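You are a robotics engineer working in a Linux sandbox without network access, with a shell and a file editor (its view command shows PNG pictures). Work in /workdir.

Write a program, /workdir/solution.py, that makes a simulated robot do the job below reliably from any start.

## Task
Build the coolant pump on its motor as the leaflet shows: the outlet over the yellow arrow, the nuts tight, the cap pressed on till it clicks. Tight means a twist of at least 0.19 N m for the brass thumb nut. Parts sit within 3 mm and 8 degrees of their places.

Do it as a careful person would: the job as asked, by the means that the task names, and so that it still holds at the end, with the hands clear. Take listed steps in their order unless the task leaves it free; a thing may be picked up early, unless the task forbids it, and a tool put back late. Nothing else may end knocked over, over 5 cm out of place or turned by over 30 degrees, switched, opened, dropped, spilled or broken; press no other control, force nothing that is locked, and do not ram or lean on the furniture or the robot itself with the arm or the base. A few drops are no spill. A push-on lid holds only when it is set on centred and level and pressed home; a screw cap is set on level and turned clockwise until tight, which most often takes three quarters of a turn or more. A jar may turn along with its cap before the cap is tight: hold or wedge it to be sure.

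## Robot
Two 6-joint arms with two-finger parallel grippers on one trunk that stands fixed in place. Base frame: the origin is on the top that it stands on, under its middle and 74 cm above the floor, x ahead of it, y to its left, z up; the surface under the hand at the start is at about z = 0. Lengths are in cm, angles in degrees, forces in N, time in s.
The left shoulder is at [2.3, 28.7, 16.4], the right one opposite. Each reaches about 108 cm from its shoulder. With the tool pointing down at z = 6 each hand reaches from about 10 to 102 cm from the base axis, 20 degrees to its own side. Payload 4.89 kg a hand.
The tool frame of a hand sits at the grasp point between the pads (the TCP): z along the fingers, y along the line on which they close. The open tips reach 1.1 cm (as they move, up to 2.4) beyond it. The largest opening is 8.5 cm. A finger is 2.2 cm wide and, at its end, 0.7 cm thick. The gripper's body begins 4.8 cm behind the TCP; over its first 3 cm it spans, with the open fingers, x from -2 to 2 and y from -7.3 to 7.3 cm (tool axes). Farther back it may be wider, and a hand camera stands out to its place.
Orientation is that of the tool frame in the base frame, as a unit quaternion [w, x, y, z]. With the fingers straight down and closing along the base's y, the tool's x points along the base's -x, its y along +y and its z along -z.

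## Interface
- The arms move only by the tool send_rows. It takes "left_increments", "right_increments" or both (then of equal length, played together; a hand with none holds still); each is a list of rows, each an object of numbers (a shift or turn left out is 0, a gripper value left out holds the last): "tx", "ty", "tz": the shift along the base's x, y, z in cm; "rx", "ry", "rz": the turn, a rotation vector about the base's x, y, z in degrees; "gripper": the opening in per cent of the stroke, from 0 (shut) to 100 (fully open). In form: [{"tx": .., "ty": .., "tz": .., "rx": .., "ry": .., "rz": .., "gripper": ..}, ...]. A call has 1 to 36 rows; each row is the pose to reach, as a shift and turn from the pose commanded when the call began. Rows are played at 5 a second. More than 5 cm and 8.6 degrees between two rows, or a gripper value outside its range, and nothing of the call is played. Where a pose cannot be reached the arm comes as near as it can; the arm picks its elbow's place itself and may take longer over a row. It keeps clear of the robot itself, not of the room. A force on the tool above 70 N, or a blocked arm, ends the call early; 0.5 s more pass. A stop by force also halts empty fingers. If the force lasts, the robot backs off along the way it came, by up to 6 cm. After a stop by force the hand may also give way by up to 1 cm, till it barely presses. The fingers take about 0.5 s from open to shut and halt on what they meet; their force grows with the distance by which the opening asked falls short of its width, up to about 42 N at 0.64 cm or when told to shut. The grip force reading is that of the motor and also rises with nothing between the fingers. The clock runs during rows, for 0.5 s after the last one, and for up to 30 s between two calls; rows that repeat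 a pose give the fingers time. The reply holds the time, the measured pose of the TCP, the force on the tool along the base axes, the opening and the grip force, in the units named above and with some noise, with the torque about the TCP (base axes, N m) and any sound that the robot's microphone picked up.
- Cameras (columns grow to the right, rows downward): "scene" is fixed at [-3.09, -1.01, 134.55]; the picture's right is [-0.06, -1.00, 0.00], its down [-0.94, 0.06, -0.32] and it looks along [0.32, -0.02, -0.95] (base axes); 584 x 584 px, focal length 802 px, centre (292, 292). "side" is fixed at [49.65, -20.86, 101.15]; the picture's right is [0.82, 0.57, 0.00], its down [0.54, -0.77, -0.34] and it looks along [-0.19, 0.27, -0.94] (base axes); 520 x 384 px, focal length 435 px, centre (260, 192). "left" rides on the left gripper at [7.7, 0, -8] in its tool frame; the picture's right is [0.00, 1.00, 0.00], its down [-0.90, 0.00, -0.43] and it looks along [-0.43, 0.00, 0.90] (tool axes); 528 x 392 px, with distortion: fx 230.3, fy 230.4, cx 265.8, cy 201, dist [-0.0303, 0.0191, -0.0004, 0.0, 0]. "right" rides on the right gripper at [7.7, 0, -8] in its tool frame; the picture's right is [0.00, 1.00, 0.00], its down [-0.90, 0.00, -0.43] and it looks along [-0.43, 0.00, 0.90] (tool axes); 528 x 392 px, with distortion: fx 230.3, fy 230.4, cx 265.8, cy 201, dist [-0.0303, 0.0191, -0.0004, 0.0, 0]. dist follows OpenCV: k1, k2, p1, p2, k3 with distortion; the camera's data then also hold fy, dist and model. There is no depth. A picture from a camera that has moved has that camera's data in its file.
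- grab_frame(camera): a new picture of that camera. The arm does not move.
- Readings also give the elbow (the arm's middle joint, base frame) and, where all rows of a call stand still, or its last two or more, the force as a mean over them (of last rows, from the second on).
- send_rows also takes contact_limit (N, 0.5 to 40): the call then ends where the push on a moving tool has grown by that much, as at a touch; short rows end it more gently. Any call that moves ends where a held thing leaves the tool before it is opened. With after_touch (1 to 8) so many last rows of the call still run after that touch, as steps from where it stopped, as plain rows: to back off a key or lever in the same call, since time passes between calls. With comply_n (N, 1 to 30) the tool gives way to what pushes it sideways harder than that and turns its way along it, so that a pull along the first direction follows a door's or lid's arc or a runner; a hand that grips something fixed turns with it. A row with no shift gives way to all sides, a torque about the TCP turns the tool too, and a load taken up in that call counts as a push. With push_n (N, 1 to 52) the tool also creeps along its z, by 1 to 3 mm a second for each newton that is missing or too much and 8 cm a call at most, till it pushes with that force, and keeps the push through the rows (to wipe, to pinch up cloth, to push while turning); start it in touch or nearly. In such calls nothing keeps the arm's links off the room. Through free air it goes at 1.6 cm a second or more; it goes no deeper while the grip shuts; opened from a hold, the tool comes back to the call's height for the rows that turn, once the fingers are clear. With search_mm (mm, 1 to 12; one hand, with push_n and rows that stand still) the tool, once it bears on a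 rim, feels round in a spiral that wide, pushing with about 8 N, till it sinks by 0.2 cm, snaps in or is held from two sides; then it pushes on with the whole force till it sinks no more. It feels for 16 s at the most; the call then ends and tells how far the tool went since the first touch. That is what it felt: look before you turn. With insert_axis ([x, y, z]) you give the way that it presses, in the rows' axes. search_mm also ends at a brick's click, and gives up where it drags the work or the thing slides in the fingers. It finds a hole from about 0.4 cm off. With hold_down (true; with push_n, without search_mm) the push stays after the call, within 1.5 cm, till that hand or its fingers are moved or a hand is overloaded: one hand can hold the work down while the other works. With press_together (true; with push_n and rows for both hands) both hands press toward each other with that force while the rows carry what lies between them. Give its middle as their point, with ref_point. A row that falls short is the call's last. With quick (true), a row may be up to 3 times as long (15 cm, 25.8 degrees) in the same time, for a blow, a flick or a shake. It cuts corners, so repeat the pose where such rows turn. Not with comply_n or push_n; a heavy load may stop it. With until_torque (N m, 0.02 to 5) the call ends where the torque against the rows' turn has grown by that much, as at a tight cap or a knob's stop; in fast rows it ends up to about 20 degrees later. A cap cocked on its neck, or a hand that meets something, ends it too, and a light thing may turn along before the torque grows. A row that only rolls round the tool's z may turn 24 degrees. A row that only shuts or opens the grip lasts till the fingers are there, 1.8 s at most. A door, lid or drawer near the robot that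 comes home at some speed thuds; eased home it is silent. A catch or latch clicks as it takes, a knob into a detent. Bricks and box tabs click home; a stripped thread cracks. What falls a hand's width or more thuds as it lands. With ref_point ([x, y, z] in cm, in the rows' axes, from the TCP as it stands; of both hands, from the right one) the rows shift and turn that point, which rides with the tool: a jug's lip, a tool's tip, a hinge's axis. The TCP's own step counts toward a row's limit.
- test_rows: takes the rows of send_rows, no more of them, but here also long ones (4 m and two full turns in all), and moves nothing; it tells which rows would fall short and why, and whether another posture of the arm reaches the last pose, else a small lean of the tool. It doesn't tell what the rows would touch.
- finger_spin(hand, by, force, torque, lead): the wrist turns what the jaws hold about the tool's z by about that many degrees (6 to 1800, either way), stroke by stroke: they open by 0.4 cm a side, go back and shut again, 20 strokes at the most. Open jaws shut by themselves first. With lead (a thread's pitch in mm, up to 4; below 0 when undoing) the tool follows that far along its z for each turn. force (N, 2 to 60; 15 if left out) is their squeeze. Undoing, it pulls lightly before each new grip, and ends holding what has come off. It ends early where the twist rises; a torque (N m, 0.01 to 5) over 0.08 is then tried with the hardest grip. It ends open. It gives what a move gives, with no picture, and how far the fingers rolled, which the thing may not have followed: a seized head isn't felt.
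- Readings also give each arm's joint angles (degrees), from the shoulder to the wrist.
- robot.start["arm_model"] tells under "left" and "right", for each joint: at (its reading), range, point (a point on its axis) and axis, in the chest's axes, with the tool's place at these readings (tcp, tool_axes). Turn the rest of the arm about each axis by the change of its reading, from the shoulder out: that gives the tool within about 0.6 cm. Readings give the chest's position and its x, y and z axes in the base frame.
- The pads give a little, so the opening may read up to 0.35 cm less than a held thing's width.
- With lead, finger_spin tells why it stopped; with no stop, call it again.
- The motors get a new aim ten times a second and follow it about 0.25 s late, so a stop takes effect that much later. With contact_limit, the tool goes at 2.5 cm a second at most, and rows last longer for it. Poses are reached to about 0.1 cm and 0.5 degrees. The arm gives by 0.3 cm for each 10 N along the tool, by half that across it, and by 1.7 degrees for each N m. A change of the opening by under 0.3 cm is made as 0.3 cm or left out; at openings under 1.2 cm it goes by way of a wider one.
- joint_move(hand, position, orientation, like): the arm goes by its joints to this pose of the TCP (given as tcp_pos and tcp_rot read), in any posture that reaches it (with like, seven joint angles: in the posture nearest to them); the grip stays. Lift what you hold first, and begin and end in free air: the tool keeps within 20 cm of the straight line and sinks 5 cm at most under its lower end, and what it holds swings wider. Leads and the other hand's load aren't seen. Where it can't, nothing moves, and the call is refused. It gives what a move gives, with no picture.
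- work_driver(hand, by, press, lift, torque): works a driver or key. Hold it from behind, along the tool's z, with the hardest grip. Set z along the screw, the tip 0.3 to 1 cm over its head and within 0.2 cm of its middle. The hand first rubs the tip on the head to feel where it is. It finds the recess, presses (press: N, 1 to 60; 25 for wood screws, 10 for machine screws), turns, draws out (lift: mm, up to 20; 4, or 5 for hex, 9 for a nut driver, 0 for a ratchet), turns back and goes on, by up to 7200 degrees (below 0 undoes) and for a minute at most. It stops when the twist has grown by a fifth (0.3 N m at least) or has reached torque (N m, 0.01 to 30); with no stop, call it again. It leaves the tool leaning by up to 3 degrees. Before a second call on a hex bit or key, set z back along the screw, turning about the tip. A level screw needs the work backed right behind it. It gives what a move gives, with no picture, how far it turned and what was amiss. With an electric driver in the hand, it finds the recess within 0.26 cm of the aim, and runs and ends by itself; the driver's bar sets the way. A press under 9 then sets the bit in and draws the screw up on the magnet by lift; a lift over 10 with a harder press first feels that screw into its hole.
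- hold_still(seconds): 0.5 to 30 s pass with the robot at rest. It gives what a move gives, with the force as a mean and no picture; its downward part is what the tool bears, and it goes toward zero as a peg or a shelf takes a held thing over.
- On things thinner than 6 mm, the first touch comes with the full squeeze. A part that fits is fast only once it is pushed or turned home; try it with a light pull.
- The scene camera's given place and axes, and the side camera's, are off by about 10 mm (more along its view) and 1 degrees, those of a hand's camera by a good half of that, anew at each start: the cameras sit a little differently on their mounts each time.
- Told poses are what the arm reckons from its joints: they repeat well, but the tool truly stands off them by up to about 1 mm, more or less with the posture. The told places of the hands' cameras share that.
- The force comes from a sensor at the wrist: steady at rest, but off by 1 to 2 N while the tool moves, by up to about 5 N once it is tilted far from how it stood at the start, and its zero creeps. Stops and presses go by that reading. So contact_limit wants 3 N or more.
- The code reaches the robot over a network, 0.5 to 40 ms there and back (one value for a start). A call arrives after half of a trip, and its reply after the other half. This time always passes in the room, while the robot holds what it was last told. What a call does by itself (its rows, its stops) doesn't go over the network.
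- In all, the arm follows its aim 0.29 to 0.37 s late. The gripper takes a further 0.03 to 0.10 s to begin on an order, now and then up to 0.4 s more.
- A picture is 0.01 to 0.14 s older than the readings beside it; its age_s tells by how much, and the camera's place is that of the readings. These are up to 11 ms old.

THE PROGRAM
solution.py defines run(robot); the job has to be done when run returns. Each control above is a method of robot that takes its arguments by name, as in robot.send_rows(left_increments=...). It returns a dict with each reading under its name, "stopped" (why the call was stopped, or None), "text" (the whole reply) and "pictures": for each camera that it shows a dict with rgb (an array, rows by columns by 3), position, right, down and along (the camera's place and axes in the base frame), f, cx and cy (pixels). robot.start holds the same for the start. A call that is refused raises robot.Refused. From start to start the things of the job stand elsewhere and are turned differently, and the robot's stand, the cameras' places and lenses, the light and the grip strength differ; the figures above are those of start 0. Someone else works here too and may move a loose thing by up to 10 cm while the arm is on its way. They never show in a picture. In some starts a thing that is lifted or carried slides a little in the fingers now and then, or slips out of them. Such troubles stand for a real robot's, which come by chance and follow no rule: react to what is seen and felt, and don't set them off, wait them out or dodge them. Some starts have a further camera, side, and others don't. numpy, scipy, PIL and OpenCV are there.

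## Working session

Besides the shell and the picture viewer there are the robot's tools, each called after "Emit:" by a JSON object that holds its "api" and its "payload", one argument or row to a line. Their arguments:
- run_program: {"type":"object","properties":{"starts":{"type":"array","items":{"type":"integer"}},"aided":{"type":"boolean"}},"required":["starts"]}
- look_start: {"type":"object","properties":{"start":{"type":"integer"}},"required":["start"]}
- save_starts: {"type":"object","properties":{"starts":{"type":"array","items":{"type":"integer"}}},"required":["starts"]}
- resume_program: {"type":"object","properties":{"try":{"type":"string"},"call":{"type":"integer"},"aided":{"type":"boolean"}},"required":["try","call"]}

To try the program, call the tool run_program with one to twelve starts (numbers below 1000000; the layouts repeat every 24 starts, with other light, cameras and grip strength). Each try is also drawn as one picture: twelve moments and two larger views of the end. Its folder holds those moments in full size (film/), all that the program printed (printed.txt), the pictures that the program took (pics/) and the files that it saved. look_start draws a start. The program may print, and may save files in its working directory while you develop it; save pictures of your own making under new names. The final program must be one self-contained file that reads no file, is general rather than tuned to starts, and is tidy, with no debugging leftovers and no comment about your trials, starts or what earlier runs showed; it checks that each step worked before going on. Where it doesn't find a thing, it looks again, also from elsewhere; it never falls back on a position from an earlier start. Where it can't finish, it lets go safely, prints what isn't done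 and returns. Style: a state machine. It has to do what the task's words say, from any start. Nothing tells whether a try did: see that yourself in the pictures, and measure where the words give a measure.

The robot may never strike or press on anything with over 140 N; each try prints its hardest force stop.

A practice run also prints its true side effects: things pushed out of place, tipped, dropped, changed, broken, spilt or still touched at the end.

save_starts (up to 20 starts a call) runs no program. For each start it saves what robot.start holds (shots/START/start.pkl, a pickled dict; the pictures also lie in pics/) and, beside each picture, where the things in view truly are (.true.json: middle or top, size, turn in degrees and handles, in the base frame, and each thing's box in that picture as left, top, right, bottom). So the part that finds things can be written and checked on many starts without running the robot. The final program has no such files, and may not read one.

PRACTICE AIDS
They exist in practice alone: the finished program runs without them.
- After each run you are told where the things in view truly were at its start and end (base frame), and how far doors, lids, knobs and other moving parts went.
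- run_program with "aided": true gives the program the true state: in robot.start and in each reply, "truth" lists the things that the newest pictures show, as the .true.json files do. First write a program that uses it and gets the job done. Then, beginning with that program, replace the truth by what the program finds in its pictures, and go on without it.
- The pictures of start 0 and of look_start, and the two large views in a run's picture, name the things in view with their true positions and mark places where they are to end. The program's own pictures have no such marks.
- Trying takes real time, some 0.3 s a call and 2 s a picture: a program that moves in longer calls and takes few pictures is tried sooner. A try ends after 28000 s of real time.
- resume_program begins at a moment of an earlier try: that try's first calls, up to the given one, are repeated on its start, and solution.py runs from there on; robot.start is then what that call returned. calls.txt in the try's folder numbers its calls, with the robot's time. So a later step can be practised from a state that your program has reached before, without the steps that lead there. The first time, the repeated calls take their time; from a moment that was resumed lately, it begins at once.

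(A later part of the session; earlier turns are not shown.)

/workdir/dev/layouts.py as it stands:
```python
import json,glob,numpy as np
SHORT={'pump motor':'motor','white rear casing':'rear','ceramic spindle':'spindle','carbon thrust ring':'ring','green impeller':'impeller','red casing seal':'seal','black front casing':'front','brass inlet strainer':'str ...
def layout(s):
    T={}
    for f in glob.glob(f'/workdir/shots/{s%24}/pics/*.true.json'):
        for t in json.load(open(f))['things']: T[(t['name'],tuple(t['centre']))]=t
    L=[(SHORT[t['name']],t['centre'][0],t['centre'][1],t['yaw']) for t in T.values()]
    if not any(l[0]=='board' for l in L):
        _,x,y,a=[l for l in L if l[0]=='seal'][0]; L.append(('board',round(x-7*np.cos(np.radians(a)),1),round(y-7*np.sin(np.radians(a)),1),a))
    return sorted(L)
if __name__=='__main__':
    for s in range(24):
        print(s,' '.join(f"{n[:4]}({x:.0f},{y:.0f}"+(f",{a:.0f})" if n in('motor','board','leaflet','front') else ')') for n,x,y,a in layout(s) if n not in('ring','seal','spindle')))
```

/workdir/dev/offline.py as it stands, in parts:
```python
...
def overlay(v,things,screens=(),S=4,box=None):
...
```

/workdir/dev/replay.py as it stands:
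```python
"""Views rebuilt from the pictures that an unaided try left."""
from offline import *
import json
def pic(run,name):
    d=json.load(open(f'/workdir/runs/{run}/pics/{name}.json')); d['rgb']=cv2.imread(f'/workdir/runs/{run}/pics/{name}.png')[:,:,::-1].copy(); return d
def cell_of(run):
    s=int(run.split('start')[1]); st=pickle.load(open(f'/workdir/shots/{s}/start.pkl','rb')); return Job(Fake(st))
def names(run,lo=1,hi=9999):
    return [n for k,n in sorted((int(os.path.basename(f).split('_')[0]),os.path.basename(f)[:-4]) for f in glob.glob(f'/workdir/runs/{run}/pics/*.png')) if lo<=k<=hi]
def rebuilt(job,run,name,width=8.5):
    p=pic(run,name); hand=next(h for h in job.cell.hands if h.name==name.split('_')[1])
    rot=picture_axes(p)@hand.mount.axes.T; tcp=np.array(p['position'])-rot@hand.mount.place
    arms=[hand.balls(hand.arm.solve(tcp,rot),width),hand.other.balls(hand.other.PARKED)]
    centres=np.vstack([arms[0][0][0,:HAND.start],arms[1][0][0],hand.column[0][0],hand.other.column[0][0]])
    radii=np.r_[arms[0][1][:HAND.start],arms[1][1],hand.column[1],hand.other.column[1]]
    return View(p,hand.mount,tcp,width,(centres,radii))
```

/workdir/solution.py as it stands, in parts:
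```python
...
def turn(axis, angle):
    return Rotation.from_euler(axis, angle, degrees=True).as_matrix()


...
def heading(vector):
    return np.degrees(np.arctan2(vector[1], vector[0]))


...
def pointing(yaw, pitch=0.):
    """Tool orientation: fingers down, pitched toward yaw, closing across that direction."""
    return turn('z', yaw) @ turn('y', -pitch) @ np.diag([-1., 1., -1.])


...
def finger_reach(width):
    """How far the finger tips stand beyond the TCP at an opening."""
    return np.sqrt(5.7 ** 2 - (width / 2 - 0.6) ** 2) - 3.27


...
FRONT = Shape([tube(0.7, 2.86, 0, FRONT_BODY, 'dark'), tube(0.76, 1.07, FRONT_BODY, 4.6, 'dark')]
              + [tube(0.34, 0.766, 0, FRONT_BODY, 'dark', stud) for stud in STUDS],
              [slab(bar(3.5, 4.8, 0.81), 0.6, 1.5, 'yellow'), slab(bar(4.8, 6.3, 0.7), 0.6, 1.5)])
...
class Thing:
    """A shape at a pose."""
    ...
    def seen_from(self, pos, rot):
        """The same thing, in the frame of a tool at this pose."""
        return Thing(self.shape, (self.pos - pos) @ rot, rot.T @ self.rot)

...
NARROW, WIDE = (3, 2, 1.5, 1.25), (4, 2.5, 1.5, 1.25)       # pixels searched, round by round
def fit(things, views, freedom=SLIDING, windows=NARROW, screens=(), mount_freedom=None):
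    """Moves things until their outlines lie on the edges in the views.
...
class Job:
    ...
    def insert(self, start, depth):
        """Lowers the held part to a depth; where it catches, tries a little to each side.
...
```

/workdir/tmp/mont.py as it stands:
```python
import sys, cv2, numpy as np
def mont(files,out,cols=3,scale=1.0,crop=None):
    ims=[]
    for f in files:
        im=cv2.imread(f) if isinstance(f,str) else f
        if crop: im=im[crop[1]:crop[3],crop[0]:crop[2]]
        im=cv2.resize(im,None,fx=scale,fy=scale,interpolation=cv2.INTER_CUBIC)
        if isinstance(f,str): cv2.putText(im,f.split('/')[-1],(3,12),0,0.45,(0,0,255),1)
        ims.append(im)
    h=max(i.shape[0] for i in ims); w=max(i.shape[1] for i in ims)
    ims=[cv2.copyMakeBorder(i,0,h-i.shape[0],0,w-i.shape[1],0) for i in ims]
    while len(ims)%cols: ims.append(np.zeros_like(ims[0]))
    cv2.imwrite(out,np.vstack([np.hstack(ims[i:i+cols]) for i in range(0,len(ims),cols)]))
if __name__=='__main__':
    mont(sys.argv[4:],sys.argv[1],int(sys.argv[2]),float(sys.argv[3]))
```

```bash
cd /workdir; cat > tmp/sheet2.py <<'EOF'
import sys,cv2,numpy as np
run,out=sys.argv[1],sys.argv[2]; names=sys.argv[3:]
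tiles=[]
for n in names:
    im=cv2.imread(f'/workdir/runs/{run}/pics/{n}.png')
    im=im[40:340,100:430].copy()
    im=cv2.resize(im,None,fx=1.2,fy=1.2,interpolation=cv2.INTER_CUBIC)
    cv2.putText(im,n,(4,18),cv2.FONT_HERSHEY_SIMPLEX,.6,(0,255,255),2)
    tiles.append(im)
while len(tiles)%4: tiles.append(np.zeros_like(tiles[0]))
cv2.imwrite(out,np.vstack([np.hstack(tiles[i:i+4]) for i in range(0,len(tiles),4)]))
EOF
python3 tmp/sheet2.py 047_start147 tmp/s147a.png 308_left 323_left 338_left 365_left 393_left 417_left 428_left 431_left 437_left 441_left 445_left 562_left
python3 tmp/sheet2.py 047_start147 tmp/s147b.png 566_left 570_left 575_left 576_left 579_left 582_left 588_left 592_left 596_left 600_left 603_left 617_left 621_left 625_left 628_left 631_left
sed -n 1420,1800p solution.py
```

```text
class Job:
    """The state machine. Each state is a method that returns the next one."""
    OUTLOOKS = ((30, 9, 0), (30, 9, 65), (24, 14, 120), (24, 14, -70), (14, 13, -165))
    HOVER = 20.             # height of a part's foot as it comes over the pump
    KNURL = 2.              # from the TCP to the middle of a nut that is being turned
    TIGHT = 0.205           # the least twist that is accepted of a nut, in N m
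    SLIPPING = np.array([0.2, 0.2, 0.02, 1, 1, 2])      # how far a held part may be off
    PATIENCE, MOST_STATES = 8, 300

    def __init__(self, robot):
        self.cell = Cell(robot)
        self.table = Table(self.cell)
        self.hand = self.cell.hands[0]
        self.part = self.held = self.source = self.holder = self.anchor = None
        self.calibrated, self.poor_holds = set(), []
        self.surveys = self.setbacks = self.slips = 0

    def run(self):
        state = self.survey
        for _ in range(self.MOST_STATES):
            try:
                state = state()
            except Setback as setback:
                print(f'Setback: {setback}.')
                self.setbacks += 1
                state = self.recover
            if not state:
                return
            if self.setbacks > self.PATIENCE:
                break
        self.give_up()

    # ------------------------------------------------------------ helpers

    def use(self, hand):
        """Makes room for a hand by parking the other."""
        hand.other.park()
        self.hand = hand

    def rooms(self, hand, poses, width, ignore, other):
        """Clearance of a hand in each of some poses, with the other arm in a given posture."""
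        postures = [hand.arm.solve(*pose) for pose in poses]
        reached = [posture is not None for posture in postures]
        rooms = np.full(len(poses), -np.inf)
        if any(reached):
            rooms[reached] = self.cell.clearance(
                hand, np.array(list(itertools.compress(postures, reached))), width, ignore, other)
        return rooms

    def room(self, hand, poses, width, ignore=()):
        """Least clearance of a hand in some poses while the other is parked."""
        return self.rooms(hand, poses, width, ignore, hand.other.parked()).min()

    def roll_needed(self, hand, pose):
        return abs(hand.arm.solve(*pose)[5] - hand.joints[5])

    def sight_pump(self, screens=(), view=None):
        """Measures the pump from where the hand is."""
        view = view or self.hand.look()
        if not self.table.measure(self.table.pump, view, 4, screens):
            raise Setback('the pump is not where it was')
        return view

    def views_from(self, poses, width=STROKE):
        """Yields the views from those of the poses that the hand can get to."""
        for pose in poses:
            if self.hand.reaches(pose, 1.5):
                with suppress(NoWay):
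                    self.hand.travel(*pose, width=None if self.hand.shut else width)
                    yield self.hand.look()

    def come_over_pump(self, width, yaws=range(0, 360, 30)):
        """Brings a hand upright over the pump, the one at work if it can."""
        poses = [(at_height(self.table.pump.pos, self.HOVER + 4), pointing(yaw)) for yaw in yaws]
        for hand in (self.hand, self.hand.other):
            clear = [pose for pose in poses if self.room(
                hand, [pose, (pose[0] - 4 * UP, pose[1])], width, ('pump',)) > 0]
            if clear:
                self.use(hand)
                return hand.travel(*min(clear, key=lambda pose: self.roll_needed(hand, pose)), width)
        raise Setback('no hand gets over the pump')

    def refine_camera(self):
        """Corrects the camera's mount on close views of the pump from all round."""
        pump = self.table.pump
        poses = [(pump.pos + (23.5 + 4 * (k % 2)) * UP, pointing(pump.yaw + 72 * k)) for k in range(5)]
        views = [self.sight_pump(view=view) for view in self.views_from(poses, 5)]
        if views:
            fit([pump], views, mount_freedom=np.array([0.1, 0.1, 0.15, 0.15, 0.15, 0.15]))
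        self.calibrated.add(self.hand)

    def withdraw(self):
        """Lifts the hand clear of the table and of the pump."""
        hand, pump = self.hand, self.table.pump
        near = pump and norm((hand.aim[0] - pump.pos)[:2]) < 9
        if hand.aim[0][2] < (self.HOVER + 3 if near else 10):
            hand.line(at_height(hand.aim[0], self.HOVER + 3.2 if near else 10.5), step=2)

    def release(self, stage):
        """Opens the fingers a little and leaves the part."""
        hand, part = self.hand, self.part
        hand.load, self.held, part.stage = hand.load[:0], None, stage
        hand.set_width(max(hand.width + 0.8, 1.3))
        self.withdraw()

    def advance(self, part, stage):
        part.stage, self.setbacks = stage, 0
        self.table.pump.shape = self.table.pump_shape()
        self.table.update()

    # ------------------------------------------------------------ finding and choosing

    def survey(self):
        """Looks over the whole table with both hands, from other places each time."""
        shift, veer = polar(6 * bool(self.surveys), 180 + 100 * self.surveys), 35 * self.surveys
        self.surveys += 1
        if not self.table.sheet:
            for hand in self.cell.hands:
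                hand.line(at_height(hand.aim[0], max(hand.aim[0][2], 40)))
        worker, views = self.hand, []
        for hand in self.cell.hands:
            self.use(hand)
            views += self.views_from([(np.array([x, hand.side * y, 40.]) + shift,
                                       pointing(hand.side * yaw + veer))
                                      for x, y, yaw in self.OUTLOOKS])
        if self.held:
            self.use(worker)
        self.table.survey(views)
        for part in self.table.wanted():
            part.doubtful, part.misses = True, []
        if self.table.missing():
            raise Setback(f'not found: {", ".join(self.table.missing())}')
        return self.choose

    def outlooks(self, hand, point, distances):
        """For each of four sides, the nearest pose from which a hand can look at a point."""
        poses = []
        for yaw in heading(-hand.aim[1][:, 0]) + 35 * self.setbacks + np.arange(0, 360, 90):
            rots = [pointing(yaw, pitch) for pitch in (0, -30, 30)]
            side = ((at_height(point, 0) - away * rot[:, 2], rot) for away in distances for rot in rots)
            clear = (pose for pose in side if self.room(hand, [pose], STROKE) > 1.6)
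            poses += itertools.islice(clear, 1)
        return poses

    def search(self):
        """Looks round the place where the hand is for things that have moved."""
        centre = at_height(self.hand.aim[0], 0)
        views = list(self.views_from(self.outlooks(self.hand, centre, (28, 35))))
        if views:
            self.table.review(views, centre)
        return self.choose

    def examine(self):
        """Looks closely, from all round, at a part that may have fallen over."""
        part = self.part
        poses = {hand: self.outlooks(hand, part.thing.middle, (11, 18, 25)) for hand in self.cell.hands}
        self.use(max(poses, key=lambda hand: 1.2 * (hand is self.hand) + sum(
            -11 * rot[2, 2] ** 3 / pos[2] for pos, rot in poses[hand])))
        views = list(self.views_from(poses[self.hand]))
        if not views or not self.table.identify(part, views):
            self.table.dismiss(part)
            raise Setback(f'the {part.name} is not made out')
        return self.choose

    def choose(self):
        table = self.table
        if table.missing():
            return self.survey
        self.part = part = next((part for part in table.parts if part.stage < FITTED),
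                                table.parts[-1])
        least = min(nut.stage for nut in table.nuts)
        if part.shape is STRAINER and least < FAST:
            return self.run_down if least < SNUG else self.tighten
        if part.stage == LOOSE:
            return self.examine if part.doubtful else (
                self.set_out if part.thing.tilt > 20 else self.pick)
        return {HELD: self.place, PLACED: self.check, FITTED: self.press_cap,
                FAST: self.finish}[part.stage]

    # ------------------------------------------------------------ taking and placing

    def grips(self, part):
        """Widths and tool poses that take a part which stands upright, or nearly so."""
        thing = part.thing
        floor = self.table.floor(thing) + FRONT_BODY * (part.shape is FRONT)
        yaws = (0, 180) if part.shape is SEAL and part.home else range(0, 360, 15)
        sides = (-2.63, 2.63) if part.shape is SEAL else (0,)
        for pitch, yaw, side in itertools.product(range(-48, 49, 12), yaws, sides):
            rot = thing.rot @ pointing(yaw, pitch)
            pos = thing.point(polar(side, yaw + 90, part.tip)) - finger_reach(part.width) * rot[:, 2]
            yield part.width, over_floor(pos, rot, part.width, floor)

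    def placings(self, hand, part, held):
        """Tool poses that hold a part at its release, with their clearance and some play in yaw."""
        pump = self.table.pump
        for yaw in (0,) if part.shape is FRONT else range(0, 360, 15):
            pos, rot = held.tool_for(pump.point(at_height(part.seat, part.release)),
                                     turn('z', pump.yaw + yaw))
            poses = [(pos + rise * UP, turn('z', play) @ rot)
                     for rise in (0, self.HOVER - part.release) for play in (-4, 4)]
            yield self.room(hand, poses, part.width + 1, ('pump',)), (pos, rot)

    def rate_grips(self, part, grips):
        """Merit, hand, width and pose for those of some grips that a hand can make."""
        ignore = ('finger tips', part.name, self.table.floor(part.thing) and 'board',
                  part.home and 'holders')
        screens, options = POST + self.cell.solids['pump'], []
        for hand, (width, (pos, rot)) in itertools.product(self.cell.hands, grips):
            room = self.room(hand, [(pos, rot), (pos + 6 * UP, rot)], width + 1.4, ignore)
            if room > -1.5:
                room = min(room, self.room(hand, [(pos, rot)], width, ignore))
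                eyes = [pos + rot @ hand.mount.place + rise * UP for rise in (0, 6)]
                hidden = np.mean([np.any([solid.hides(part.thing.hull(), eye) for solid in screens], 0)
                                  for eye in eyes])
                merit = ((min(room, 2) if room > 0 else 8 * room - 12) - (180 - slant(rot)) / 15
                         - 4 * hidden - 6 * repeats(part.tried, hand, pos, rot)
                         + 0.5 * (hand is self.hand) - self.roll_needed(hand, (pos, rot)) / 1000)
                options.append((merit, hand, width, (pos, rot)))
        return sorted(options, key=lambda option: -option[0])

    def pick(self):
        """Takes a part with the best grip that can also put it in its place."""
        part = self.part
        for _, hand, width, pose in self.rate_grips(part, self.grips(part)):
            if any(room > 0.2 for room, _ in self.placings(hand, part, in_hand(part.thing, pose))):
                self.take(hand, width, *pose)
                part.stage = HELD
                return self.place
        return self.set_out

    def take(self, hand, width, pos, rot):
        """Grips the part with the tool at this pose, corrected by what it sees, and lifts it."""
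        part, table = self.part, self.table
        offset, opening, floor = pos - part.thing.middle, width + 1.4, table.floor(part.thing)
        part.tried.append((hand, pos, rot))
        self.use(hand)
        if hand not in self.calibrated:
            self.refine_camera()
        hand.travel(at_height(pos, max(10.5, pos[2] + 4.5)), rot, opening)
        view, part.doubtful = hand.look(), True
        if part.home and table.measure(table.board, view):
            table.place_board_parts()
        expected = part.thing.middle
        if not table.measure(part.thing, view, 0 if part.home else 2.5) or norm(
                part.thing.middle - expected) > 1:
            raise Setback(f'the {part.name} is not where it was')
        pos = part.thing.middle + offset
        hand.line(at_height(pos, hand.aim[0][2]))
        hand.line(pos, step=0.5, contact_limit=8)
        if hand.pose[0][2] > pos[2] + 0.3:
            raise Setback(f'the fingers met something at the {part.name}')
        if not table.measure(part.thing, hand.look()) and part.thing.tilt < 20:
            raise Setback(f'the {part.name} is not between the fingers')
        if norm(part.thing.middle + offset - hand.pose[0]) > 0.08:
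            hand.settle(part.thing.middle + offset)
        if pos[2] < over_floor(pos - UP, rot, width, floor)[0][2] + 0.02:
            hand.lower(pos[2] - 0.4, 4)
            hand.line(hand.pose[0] + (finger_reach(width) - finger_reach(opening) + 0.05) * UP)
        hand.set_width(0)
        if abs(hand.width - width) > 0.2:
            if not part.home:
                table.dismiss(part)
            raise Setback(f'the {part.name} is not gripped as planned')
        self.held = in_hand(part.thing, hand.pose)
        aside = self.held.waist[1]
        self.held.pos[1] += np.sign(aside) * 2.535 * (part.shape is SEAL) - aside
        part.thing, part.home, self.source = None, None, hand.aim
        table.update()
        hand.load = np.array([[*self.held.middle, np.hypot(part.shape.radius, part.shape.height / 2)]])
        hand.rise(5, step=1.5)

    def sight_load(self, view):
        """Measures how the part lies in the fingers, where it may have slid or turned."""
        if abs(self.hand.width - self.part.width) > 0.3:
            raise Setback(f'the {self.part.name} is not in the fingers')
        thing = self.held.carried(view.tcp, view.rot)
        trials = [thing.turned(yaw) for yaw in ((0,) if thing.shape.round else range(-16, 17, 4))]
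        thing = max(trials, key=lambda trial: fit([trial], [view], self.SLIPPING)[0])
        self.held = thing.seen_from(view.tcp, view.rot)

    def place(self):
        part, hand, pump = self.part, self.hand, self.table.pump
        self.sight_load(hand.look())
        load, hand.load = hand.load, hand.load[:0]
        _, (pos, rot) = max(self.placings(hand, part, self.held), key=lambda option: (
            min(option[0], 1) - (option[0] > 0 and self.roll_needed(hand, option[1]) / 2000)))
        hand.load = load
        yaw = self.held.carried(pos, rot).yaw - pump.yaw

        def tool_at(z):
            return self.held.tool_for(pump.point(at_height(part.seat, z)), turn('z', pump.yaw + yaw))

        hand.travel(*tool_at(self.HOVER))
        self.cell.clicked = False
        for z in (part.entry + 0.8, part.entry + 0.4):
            self.sight_load(self.sight_pump([self.held.carried(*hand.pose)]))
            pos, rot = tool_at(z)
            hand.line(at_height(pos, hand.aim[0][2]), rot)
            if hand.line(pos, step=0.5, contact_limit=6):
                raise Setback(f'the {part.name} met something over the pump')
        self.insert(tool_at(part.entry + 0.4)[0], tool_at(part.release)[0][2])
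        self.release(PLACED)
        return self.check

    def insert(self, start, depth):
        """Lowers the held part to a depth; where it catches, tries a little to each side.

        The corner of a leaning finger may meet the pump sooner; the part then drops the rest.
        """
        hand = self.hand
        deep_enough = depth + 0.15 + corner_drop(hand.aim[1])
        for k, radius in enumerate([0] + [0.07] * 4 + [0.14] * 6):
            hand.settle(start + polar(radius, heading(hand.aim[1][:, 1]) + 90 + 137.5 * k))
            height = np.inf
            while hand.pose[0][2] < height - 0.1:
                height = hand.pose[0][2]
                hand.lower(depth - 0.05)
                if hand.pose[0][2] < deep_enough:
                    return
                hand.line(hand.pose[0] + 0.03 * UP)
            hand.line(at_height(hand.aim[0], start[2]), step=1)
        raise Setback(f'the {self.part.name} does not go in')

    def inspect(self, part, freedom):
        """Measures a part on the pump, from other sides if need be, in the motor's frame."""
        pump, sightings = self.table.pump, 0
        pump.shape = self.table.pump_shape()

        def seated():
            return Thing(part.shape, pump.point(part.seat), pump.rot)

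        for attempt in range(4):
            if attempt or norm(self.hand.aim[0] - pump.point(at_height(part.seat, 23))) > 4:
                yaw = heading(-self.hand.aim[1][:, 0]) + 90 * bool(attempt)
                self.come_over_pump(5, yaw + np.arange(0, 181, 30))
            view = self.hand.look()
            if self.table.measure(pump, view, 4, [seated()]):
                thing, sightings = seated(), sightings + 1
                if confirm(thing, view, [pump], freedom=freedom):
                    return thing.seen_from(pump.pos, pump.rot)
        if sightings < 2:
            raise Setback('the pump is not where it was')
        part.stage = LOOSE
        raise Setback(f'the {part.name} is not on the pump')

    def centre_seal(self, attempt):
        """Strokes a seal that hangs on the casing's rim into its place, with both fingers."""
        pump = self.table.pump
        self.come_over_pump(7, pump.yaw + 60 * attempt + np.array([0, 180]))
        hand = self.hand
        self.sight_pump()
        hand.settle(at_height(pump.pos, 17.5))
        if not hand.lower(13.2 + finger_reach(5.7)):
            hand.set_width(5.65)
            hand.set_width(7)
        self.withdraw()

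    def check(self):
        part = self.part
        if part.shape is SEAL:
            for attempt in itertools.count():
                seal = self.inspect(part, np.array([0.3, 0.3, 0.1, 5, 5, 0]))
                if seal.tilt < 2.5 and norm(seal.pos[:2]) < 0.12:
                    break
                if attempt == 6:
                    raise Setback('the seal does not lie flat')
                self.centre_seal(attempt)
        else:
            self.inspect(part, np.array([0.04, 0.04, 0.1, 0.5, 0.5, 2]))
        self.advance(part, FITTED)
        return self.choose

    # ------------------------------------------------------------ fallen parts

    def fallen_grips(self, part):
        """Widths and tool poses that take a fallen part across its waist, or by its ends."""
        thing, floor, height = part.thing, self.table.floor(part.thing), part.shape.height
        yaws = range(0, 360, 15) if thing.tilt > 173 else [heading(-thing.rot[:, 2])]
        holds = [(part.width, thing.waist + shift * thing.rot[:, 2], yaw) for yaw in yaws
```

View /workdir/tmp/s147a.png

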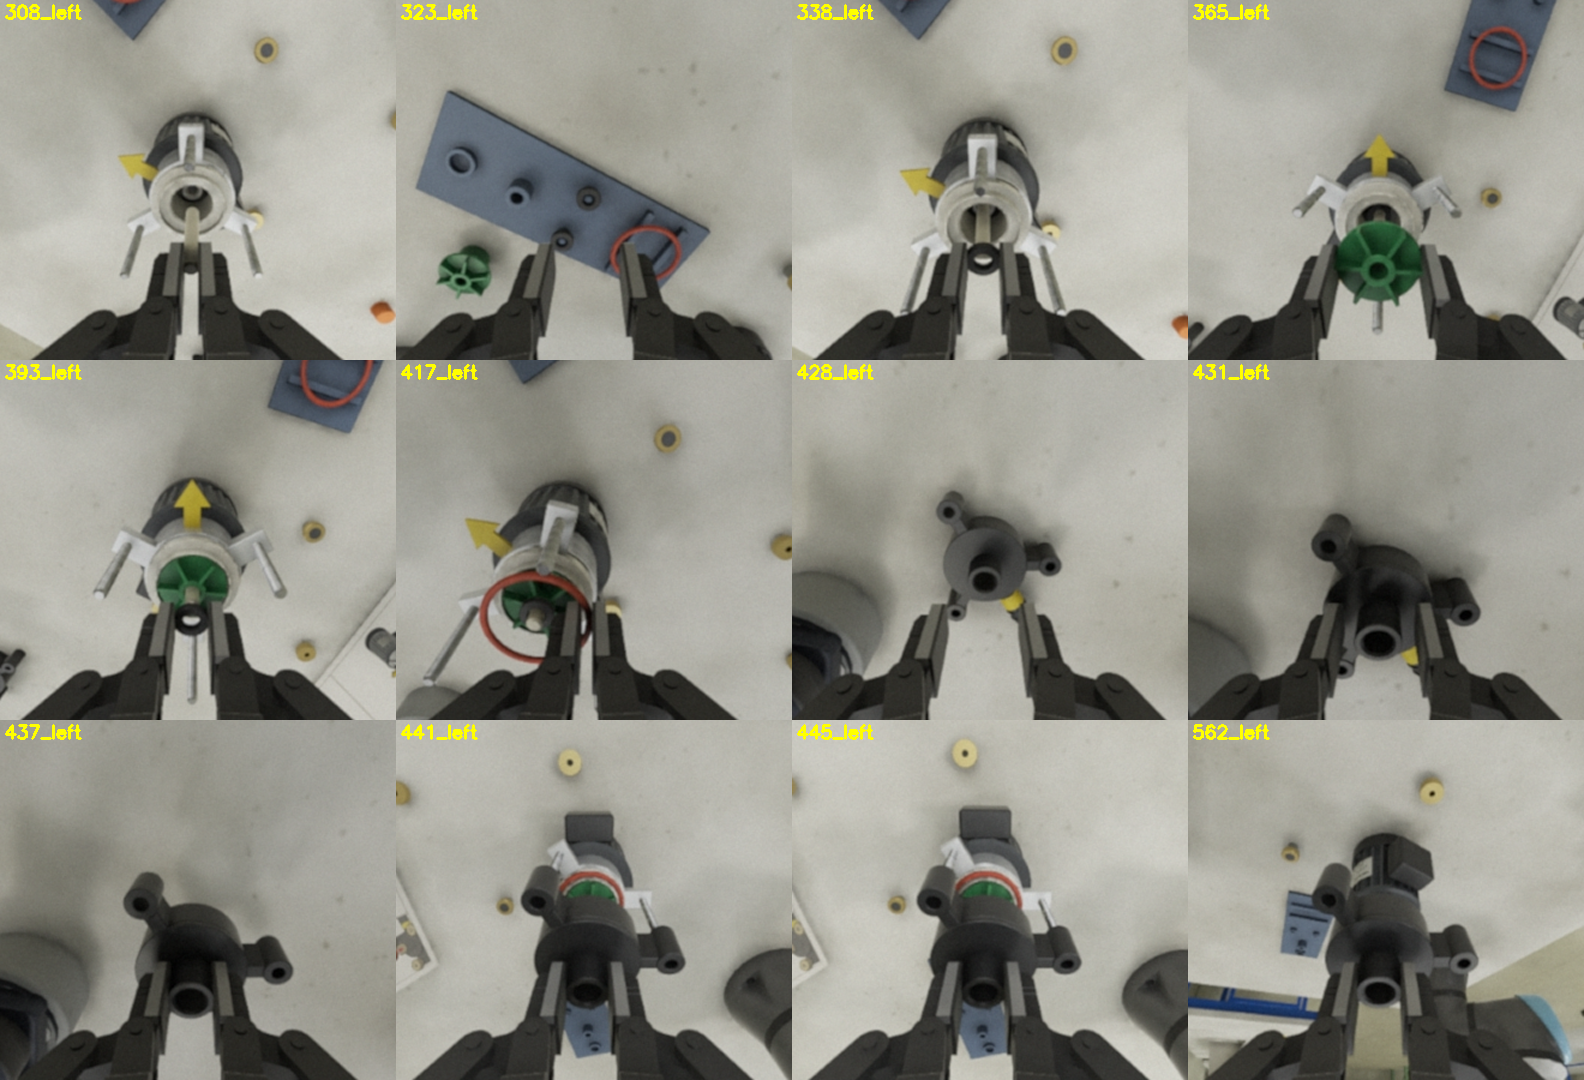

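View /workdir/tmp/s147b.png

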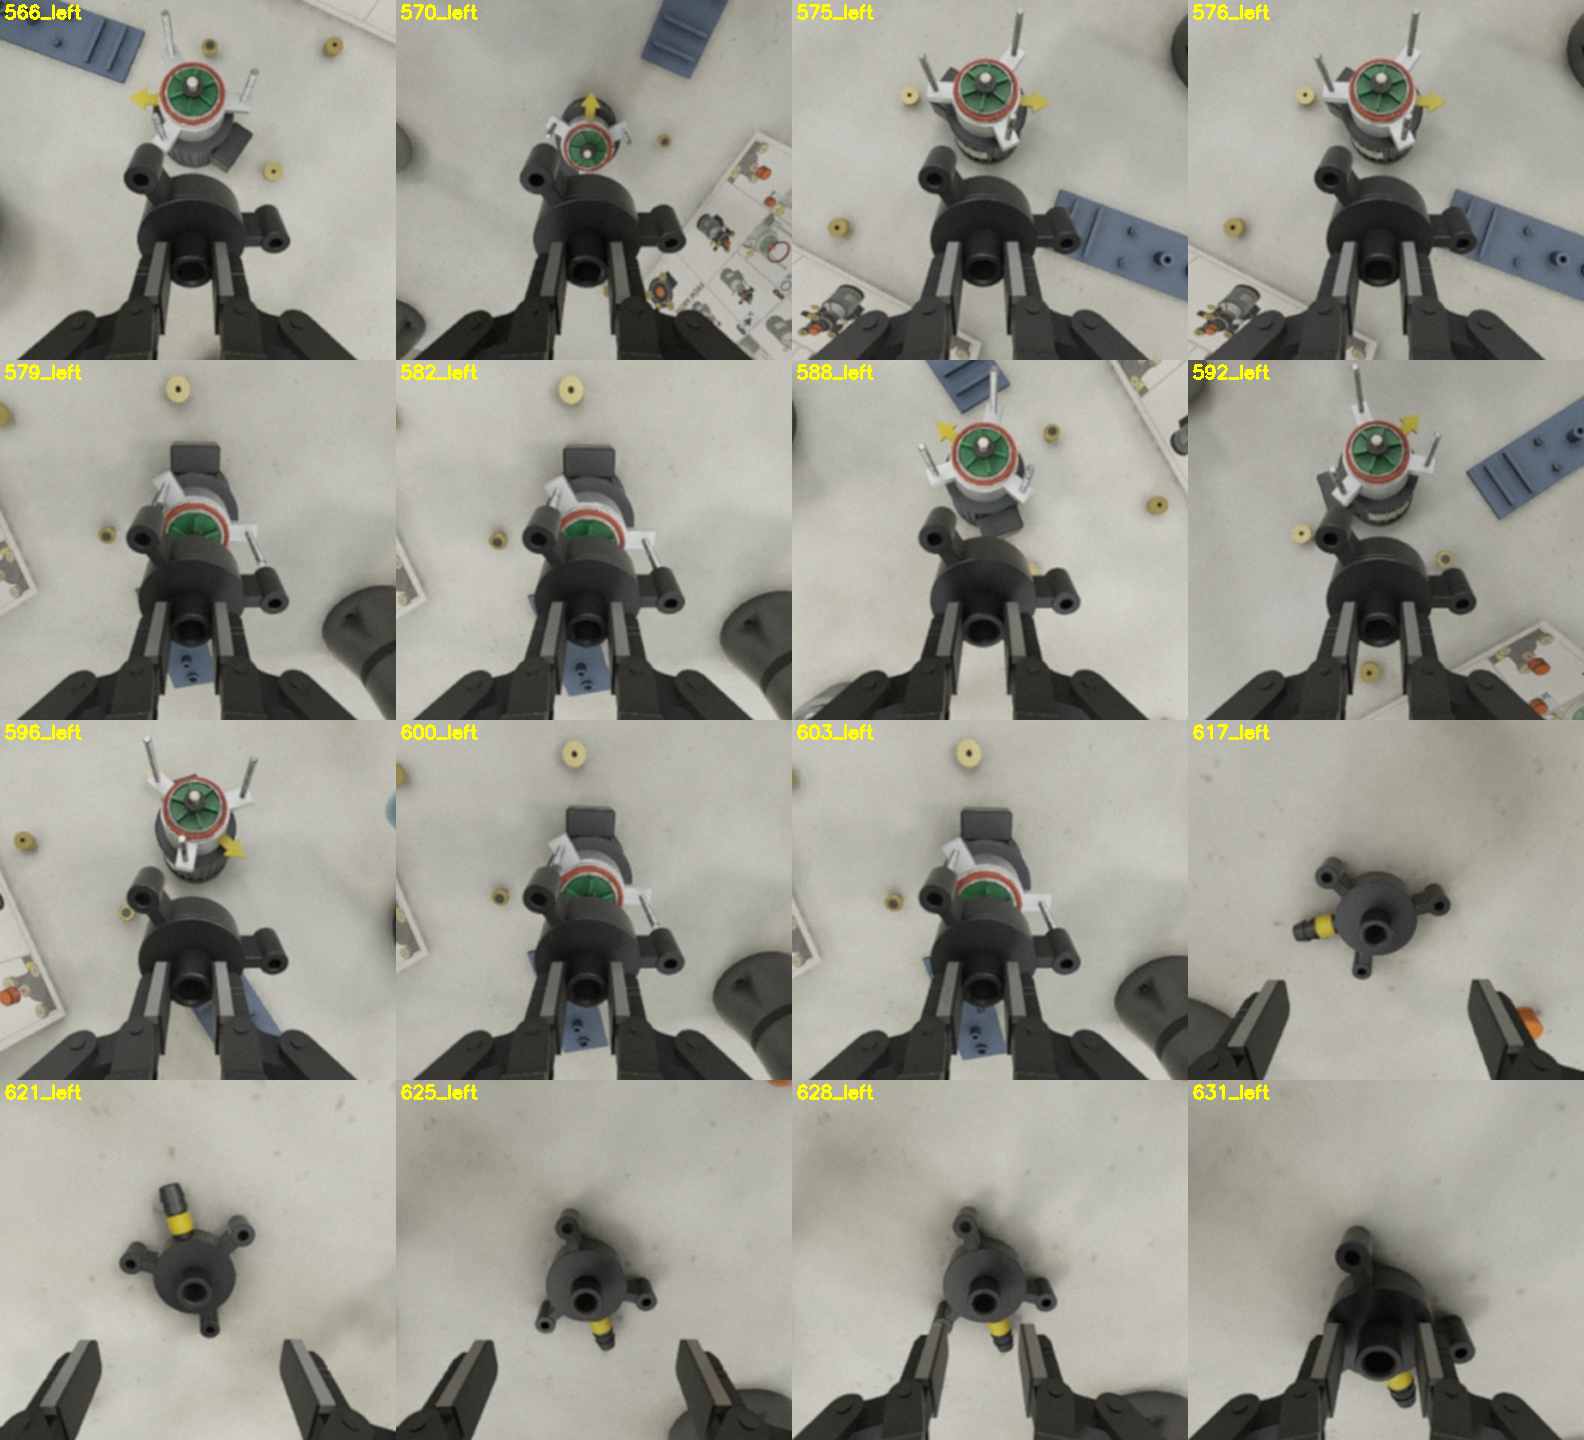

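```bash
cd /workdir; sed -n 1045,1170p solution.py; sed -n 2040,2119p solution.py; cat dev/offline.py | head -40; ls shots | sort -n | tr '\n' ' '
```

```text
                found.append((near.max(), pattern.thing.carried(cells[a, b] + z * UP,
                                                                turn('z', yaws[k]))))
            score[norm(self.grid - self.grid[i, j], axis=-1) < 1.7 * pattern.radius] = 0
        return found


def trace(thing, view, window, screens):
    """Looks across a thing's outline for edges.

    Gives the points, how each one's move shows across its edge, how many pixels away the edge
    lies, and the edge's strength from 0 to 1.
    """
    points, ways = thing.shape.outline(thing.local(view.eye))
    points, ways = thing.point(points), ways @ thing.rot.T
    seen = view.sees(points, screens)
    points, ways = points[seen], ways[seen]
    pixels = view.project(points)
    slopes = (view.project(points[:, None] + 0.01 * np.eye(3)) - pixels[:, None]) / 0.01
    along = np.einsum('ni,nij->nj', ways, slopes)
    along /= norm(along, axis=1, keepdims=True) + 1e-9
    across = along[:, ::-1] * [-1, 1]
    steps = np.arange(-window - 0.75, window + 0.76, 0.25)
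    probes = (pixels[:, None, None] + across[:, None, None] * steps[:, None, None]
              + along[:, None, None] * np.array([[-1], [0], [1]]))
    profile = np.stack([ndimage.map_coordinates(view.smooth[..., c], probes.T[::-1], order=1,
                                                mode='nearest').T.mean(-1) for c in range(3)], -1)
    rise = norm(profile[:, 4:] - profile[:, :-4], axis=-1)
    before, peak, after, steps = rise[:, :-2], rise[:, 1:-1], rise[:, 2:], steps[3:-3]
    merit = ((peak >= before) & (peak > after)) * peak * np.exp(-(steps / window) ** 2)
    best = np.arange(len(points)), merit.argmax(1)
    offset = steps[best[1]] + 0.125 * np.clip(
        (before - after)[best] / np.minimum((before - 2 * peak + after)[best], -1e-6), -1, 1)
    strength = np.interp(peak[best], (4, thing.shape.contrast), (0, 1)) * (merit[best] > 0)
    return points, np.einsum('nij,nj->ni', slopes, across), offset, strength


SLIDING, TUMBLING = np.array([[1, 1, 0, 0, 0, 10], [0.5, 0.5, 0.4, 10, 10, 10]])
NARROW, WIDE = (3, 2, 1.5, 1.25), (4, 2.5, 1.5, 1.25)       # pixels searched, round by round


def fit(things, views, freedom=SLIDING, windows=NARROW, screens=(), mount_freedom=None):
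    """Moves things until their outlines lie on the edges in the views.

    freedom tells how far each may be off along and about the base's axes; with mount_freedom the
    cameras are corrected too. Returns, per thing, the share of its outline that was confirmed.
    """
    mounts = list(dict.fromkeys(view.mount for view in views)) if mount_freedom is not None else []
    spread = np.concatenate([freedom] * len(things) + [mount_freedom] * len(mounts))
    moved = np.zeros(len(spread))
    for window in windows:
        blocks, offsets, strengths, owners = [], [], [], []
        for (k, thing), view in itertools.product(enumerate(things), views):
            points, slopes, offset, strength = trace(
                thing, view, window, [other for other in screens if other is not thing])
            block = np.zeros((len(points), len(things) + len(mounts), 6))
            block[:, k] = np.c_[slopes, np.radians(np.cross(points - thing.pos, slopes))]
            if mounts:
                block[:, len(things) + mounts.index(view.mount)] = -np.c_[
                    slopes @ view.rot, np.radians(np.cross(points - view.eye, slopes)) @ view.axes]
            blocks.append(block.reshape(len(points), len(spread)) * spread)
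            offsets.append(offset)
            strengths.append(strength)
            owners.append(np.full(len(points), k))
        rows, offsets, strengths, owners = map(np.concatenate, (blocks, offsets, strengths, owners))
        step, miss = np.zeros(len(spread)), offsets
        for scale in (window, window / 2, 0.5, 0.4):
            weighted = rows.T * strengths / (1 + (miss / scale) ** 2)
            step = np.linalg.solve(weighted @ rows + np.eye(len(spread)), weighted @ offsets - moved)
            miss = offsets - rows @ step
        moved += step
        changes = (step * spread).reshape(-1, 6)
        for thing, change in zip(things, changes):
            thing.pos, thing.rot = thing.pos + change[:3], spin(change[3:]) @ thing.rot
        for mount, change in zip(mounts, changes[len(things):]):
            mount.error = mount.error + change
    confirmed = strengths * (np.abs(miss) < 0.6)
    return [confirmed[owners == k].sum() / max((owners == k).sum(), 25) for k in range(len(things))]


def evidence(thing, views, screens):
    """Counts the points of an outline that lie on edges, less a part of those that do not."""
    traces = (trace(thing, view, 1.25, screens) for view in views)
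    return sum((strength * (np.abs(offset) < 0.6) - 0.25).sum() for *_, offset, strength in traces)


def colour_match(thing, view, screens=(), only=None):
    """How well the picture has the thing's colours, or only one, where they would be: 0 to 1."""
    points, colours = thing.shape.swatches(thing.local(view.eye))
    points = thing.point(points)
    seen = view.sees(points, screens) & (colours == only if only else True)
    pixels = view.project(points).round().astype(int)
    shares = [view.share(colour)[tuple(pixels[seen & (colours == colour)].T[::-1])]
              for colour in set(colours)]
    return sum(map(np.sum, shares)) / max(seen.sum(), 2)


def confirm(thing, view, screens=(), **options):
    """Fits a thing to a view. Returns the share of its outline found, or 0 if it is not there."""
    share, = fit([thing], [view], screens=screens, **options)
    return share * (share > 0.6 or share > 0.25 and colour_match(thing, view, screens) > 0.3)


# ---------------------------------------------------------------- what stands on the table

LOOSE, HELD, PLACED, FITTED, SNUG, FAST = range(6)


@dataclass(eq=False)
class Part:
    """A part of the pump. The heights are those of its foot."""
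    name: str
    shape: Shape
    width: float            # of the place where the fingers take it
    tip: float              # how far over its foot the finger tips are then
    entry: float            # where it meets the pump on its way down
    release: float          # where it is let go
    seat: np.ndarray        # where it comes to rest, in the motor's frame
    home: tuple = None      # its place on the parts board, if it has one
    thing: Thing = None     # where it is, while it is loose
    stage: int = LOOSE      # FITTED: seen in its place; SNUG: run down; FAST: tight or clicked home
    doubtful: bool = False  # it may have been knocked over or dropped since it was last seen
    rounds: int = 0         # how often it has been tightened
    tried: list = field(default_factory=list)       # hand and tool pose of each grip so far
    misses: list = field(default_factory=list)      # places where it seemed to be, but was not


        """
        hand, start, stops = self.hand, self.hand.aim[1], 0
        for stroke in range(1, 21):
            idle = hand.reading('ft_torque')[2]
            hand.set_width(0)
            if abs(hand.width - nut.width) > 0.2:
                raise Setback(f'{nut.name} is not between the fingers')
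            twist = np.clip(0.0115 * hand.reading('grasp_force'), 0.22, 0.32) - 0.01 * self.slips
            if hand.send(hand.swing_rows(38, self.KNURL, 5), until_torque=max(twist, self.TIGHT)):
                hand.send(hand.swing_rows(6, self.KNURL))
                stops += 1
                if hand.reading('ft_torque')[2] - idle > self.TIGHT or stops == 3:
                    hand.set_width(3.3)
                    hand.rise(4)
                    return stroke
            self.slips += stroke > 7
            hand.send([{}] + hand.swing_rows(between(start, hand.aim[1])[2], self.KNURL), 3.3)
        raise Setback(f'{nut.name} does not get tight')

    # ------------------------------------------------------------ the cap

    def press_cap(self):
        """Presses the cap with the shut fingers, harder and harder, till it clicks."""
        pump, cap = self.table.pump, self.part
        self.come_over_pump(3)
        hand = self.hand
        self.sight_pump()
        top = cap.seat[2] + CAP.height + finger_reach(0)
        hand.set_width(0)
        hand.settle(at_height(pump.pos, top + 0.8))
        hand.lower(top + 0.1)
        for force in (12, 20, 30, 40, 50):
            hand.push(force)
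            if self.cell.clicked:
                break
        hand.line(at_height(hand.aim[0], top + 3), step=1)
        if not self.cell.clicked:
            raise Setback('the cap did not click')
        self.advance(cap, FAST)
        return self.choose

    # ------------------------------------------------------------ setbacks and the end

    def recover(self):
        """Gets the hands clear, and then finds out how things stand."""
        hand, part, pump = self.hand, self.part, self.table.pump
        if self.held and hand.width < 0.25:
            over_seat = pump and norm(pump.local(self.held.carried(*hand.pose).pos)[:2]
                                      - part.seat[:2]) < 2
            self.release(PLACED if over_seat else LOOSE)
            if over_seat:
                return self.check
        elif hand.shut and not self.held:
            hand.set_width(min(hand.width + 0.9, STROKE))
        with suppress(Setback):
            self.withdraw()
        self.let_go_of_pump()
        if self.held and (part.stage == LOOSE or self.setbacks % 3 == 0):
            return self.set_down
        return self.search if self.table.sheet else self.survey

    def give_up(self):
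        with suppress(Setback):
            self.recover()
        with suppress(Setback):
            if self.held:
                self.put_down(*self.source)
        for part in self.table.parts:
            if part.stage < FITTED:
                print(f'Not done: the {part.name} is not fitted.')
            elif part.stage < FAST and part.shape in (NUT, CAP):
                print(f'Not done: the {part.name} is not made fast.')

    def finish(self):
        self.hand.rise(8)
        print('The pump is built.')


def run(robot):
    Job(robot).run()
import os,sys,pickle,glob,time; sys.path[:0]=['/workdir/dev','/workdir/tmp']
from pump import *
from layouts import layout
from mont import mont
np.set_printoptions(suppress=True,precision=3,linewidth=170)
class Fake:
    Refused=RuntimeError
    def __init__(s,start): s.start=start
    def grab_frame(s,camera): return dict(pictures={camera:s.pic})
def load(path):
    D=pickle.load(open(path,'rb')); r=Fake(D['start']); cell=Cell(r); V=[]
    for d in D['shots']:
        cell.reply=d['reply']; r.pic=d['picture']
        V.append(next(h for h in cell.hands if h.name==d['hand']).look())
    return cell,V
def surveys(pat='0*'):
    for f in sorted(glob.glob(f'/workdir/runs/{pat}/survey.pkl')): yield int(f.split('start')[1].split('/')[0]),f
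def bgr(v): return np.ascontiguousarray(v.rgb[:,:,::-1])
def truth(s,n):
    o=[]
    for m,x,y,a in layout(s):
        if m==n:
            p=np.array([x,y,0.])
            if n=='motor': p=p-turn('z',a)@[-.65,.55,0]; a+=30
            if n=='front': p=p-turn('z',a)@[.54,1.11,0]; a+=30
            o.append((p,a))
    return o
def overlay(v,things,screens=(),S=4,box=None):
    im=cv2.resize(bgr(v),None,fx=S,fy=S,interpolation=cv2.INTER_CUBIC); allp=[]
    for th in things:
        p,sl,off,st=trace(th,v,1.5,[o for o in screens if o is not th])
        px=v.project(p); allp.append(px)
        for q,o,s_ in zip(px,off,st):
            cv2.circle(im,tuple(np.int32((q+0.5)*S-0.5+0.5)),1,(0,255,0) if s_>.5 and abs(o)<.6 else (0,0,255),-1)
    if box is None:
        P=np.vstack(allp)
        if not len(P): return im[:10,:10]
        box=np.r_[np.maximum(P.min(0)-12,0),P.max(0)+12]
    x0,y0,x1,y1=np.int32(np.array(box)*S)
    return im[y0:y1,x0:x1]
0 1 2 3 4 5 6 7 8 9 10 11 12 13 14 15 16 17 18 19 20 21 22 23 123 126 136 
```

Emit:
{"api": "save_starts", "payload": {
  "starts": [147,150]
}}

```text
shots/147: start.pkl, pics/000_scene.true.json, pics/000_right.true.json, pics/000_left.true.json, pics/000_side.true.json
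shots/150: start.pkl, pics/000_scene.true.json, pics/000_right.true.json, pics/000_left.true.json, pics/000_side.true.json
```

```bash
cd /workdir; sed -n 1171,1192p solution.py; cat > tmp/slide147.py <<'EOF'
import sys; sys.path.insert(0,'/workdir/dev')
from replay import *
run='047_start147'; job=cell_of(run)
part=[p for p in job.table.parts if p.shape is FRONT][0]
print(part.width,part.tip)
tiles=[]
def best(name):
    v=rebuilt(job,run,name,part.width)
    out=[]
    for yaw in range(0,360,6):
      for dz in (0,0.3,0.6):
        pos=v.tcp+(finger_reach(part.width)+part.tip+dz)*v.rot[:,2]
        t=Thing(FRONT,pos,v.rot@pointing(0).T@turn('z',yaw))
        s=fit([t],[v],np.array([.3,.3,.3,4,4,4]),WIDE)[0]
        out.append((s,t))
    s,t=max(out,key=lambda o:o[0])
    for _ in range(2): s=fit([t],[v],np.array([.3,.3,.3,4,4,4]))[0]
    h=t.seen_from(v.tcp,v.rot)
    print(name,round(s,2),h.pos,'axis',np.degrees(h.rot[:2,2]),'yaw',heading(h.rot[:,0]).round(1),'tcp',v.tcp)
    tiles.append(overlay(v,[t],S=3,box=(170,130,370,320)))
for n in ['437_left','441_left','445_left','562_left','566_left','579_left','600_left','637_left','642_left','645_left']: best(n)
cv2.imwrite('/workdir/tmp/sl.png',np.vstack([np.hstack(tiles[:3]),np.hstack(tiles[7:10])]))
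EOF
python3 tmp/slide147.py
```

```text
def pump_parts():
    """The parts in the order of the leaflet."""
    nuts = [Part(f'thumb nut {k + 1}', NUT, 2.43, 0.6, 17.8, 16.75, at_height(stud, 16.7))
            for k, stud in enumerate(STUDS)]
    return [Part('rear casing', REAR, 5.7, 3.05, 12.5, 9.55, 9.55 * UP),
            Part('spindle', SPINDLE, 0.8, 4.4, 13.7, 9.9, 9.9 * UP, (-4, 0, 0.6)),
            Part('lower thrust ring', RING, 1.82, 0.02, 15.5, 14.3, 10.65 * UP, (0.5, 2.1, 1.4)),
            Part('impeller', IMPELLER, 4.17, 1.6, 15.5, 12.15, 11.2 * UP),
            Part('upper thrust ring', RING, 1.82, 0.02, 15.5, 14.3, 14.2 * UP, (0.5, -2.1, 1.4)),
            Part('seal', SEAL, 0.55, -0.1, 14.2, 14.2, 13.1 * UP, (7, 0, 1.4)),
            Part('front casing', FRONT, 2.15, 2.8, 17.8, 13.5, 13.5 * UP),
            *nuts,
            Part('strainer', STRAINER, 2.1, 1.4, 18.1, 16.85, 16.8 * UP),
            Part('cap', CAP, 2.72, 0.9, 18.9, 17.55, 17.4 * UP)]


class Table:
    """What is known of the things on the table; it keeps the cell's obstacles up to date."""
    AREA, WIDER_AREA = ((-14, -62), (74, 62)), ((-30, -78), (88, 78))
    MOUNT_FREEDOM = np.array([0.3, 0.3, 0.5, 0.3, 0.3, 0.3])

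    def __init__(self, cell):
2.15 2.8
437_left 0.13 [0.13  0.138 4.988] axis [-2.147 -0.6  ] yaw 149.1 tcp [  9.727 -11.944  10.205]
441_left 0.23 [0.308 0.025 5.722] axis [-5.637  1.714] yaw 147.6 tcp [29.739 16.165 25.175]
445_left 0.21 [0.42  0.167 5.654] axis [-9.377 -3.205] yaw 156.1 tcp [29.807 16.382 23.828]
562_left 0.24 [-0.135 -0.116  5.726] axis [-0.438  0.997] yaw 163.3 tcp [35.533  3.46  24.247]
566_left 0.19 [ 0.112 -0.029  5.463] axis [-2.724  1.002] yaw 155.5 tcp [16.964 10.747 24.2  ]
579_left 0.21 [-0.194 -0.061  5.803] axis [0.053 1.475] yaw 162.2 tcp [30.053 16.543 25.196]
600_left 0.21 [-0.012  0.073  5.37 ] axis [-1.759 -0.097] yaw 162.0 tcp [30.    16.498 25.251]
637_left 0.18 [-0.213  0.052  6.199] axis [1.511 0.015] yaw 179.7 tcp [ 15.787 -17.849  10.251]
642_left 0.26 [-0.272  0.017  6.244] axis [2.531 0.045] yaw 58.9 tcp [29.867 16.382 25.153]
645_left 0.28 [-0.177  0.018  6.113] axis [1.054 1.082] yaw 179.5 tcp [29.879 16.381 23.747]
```

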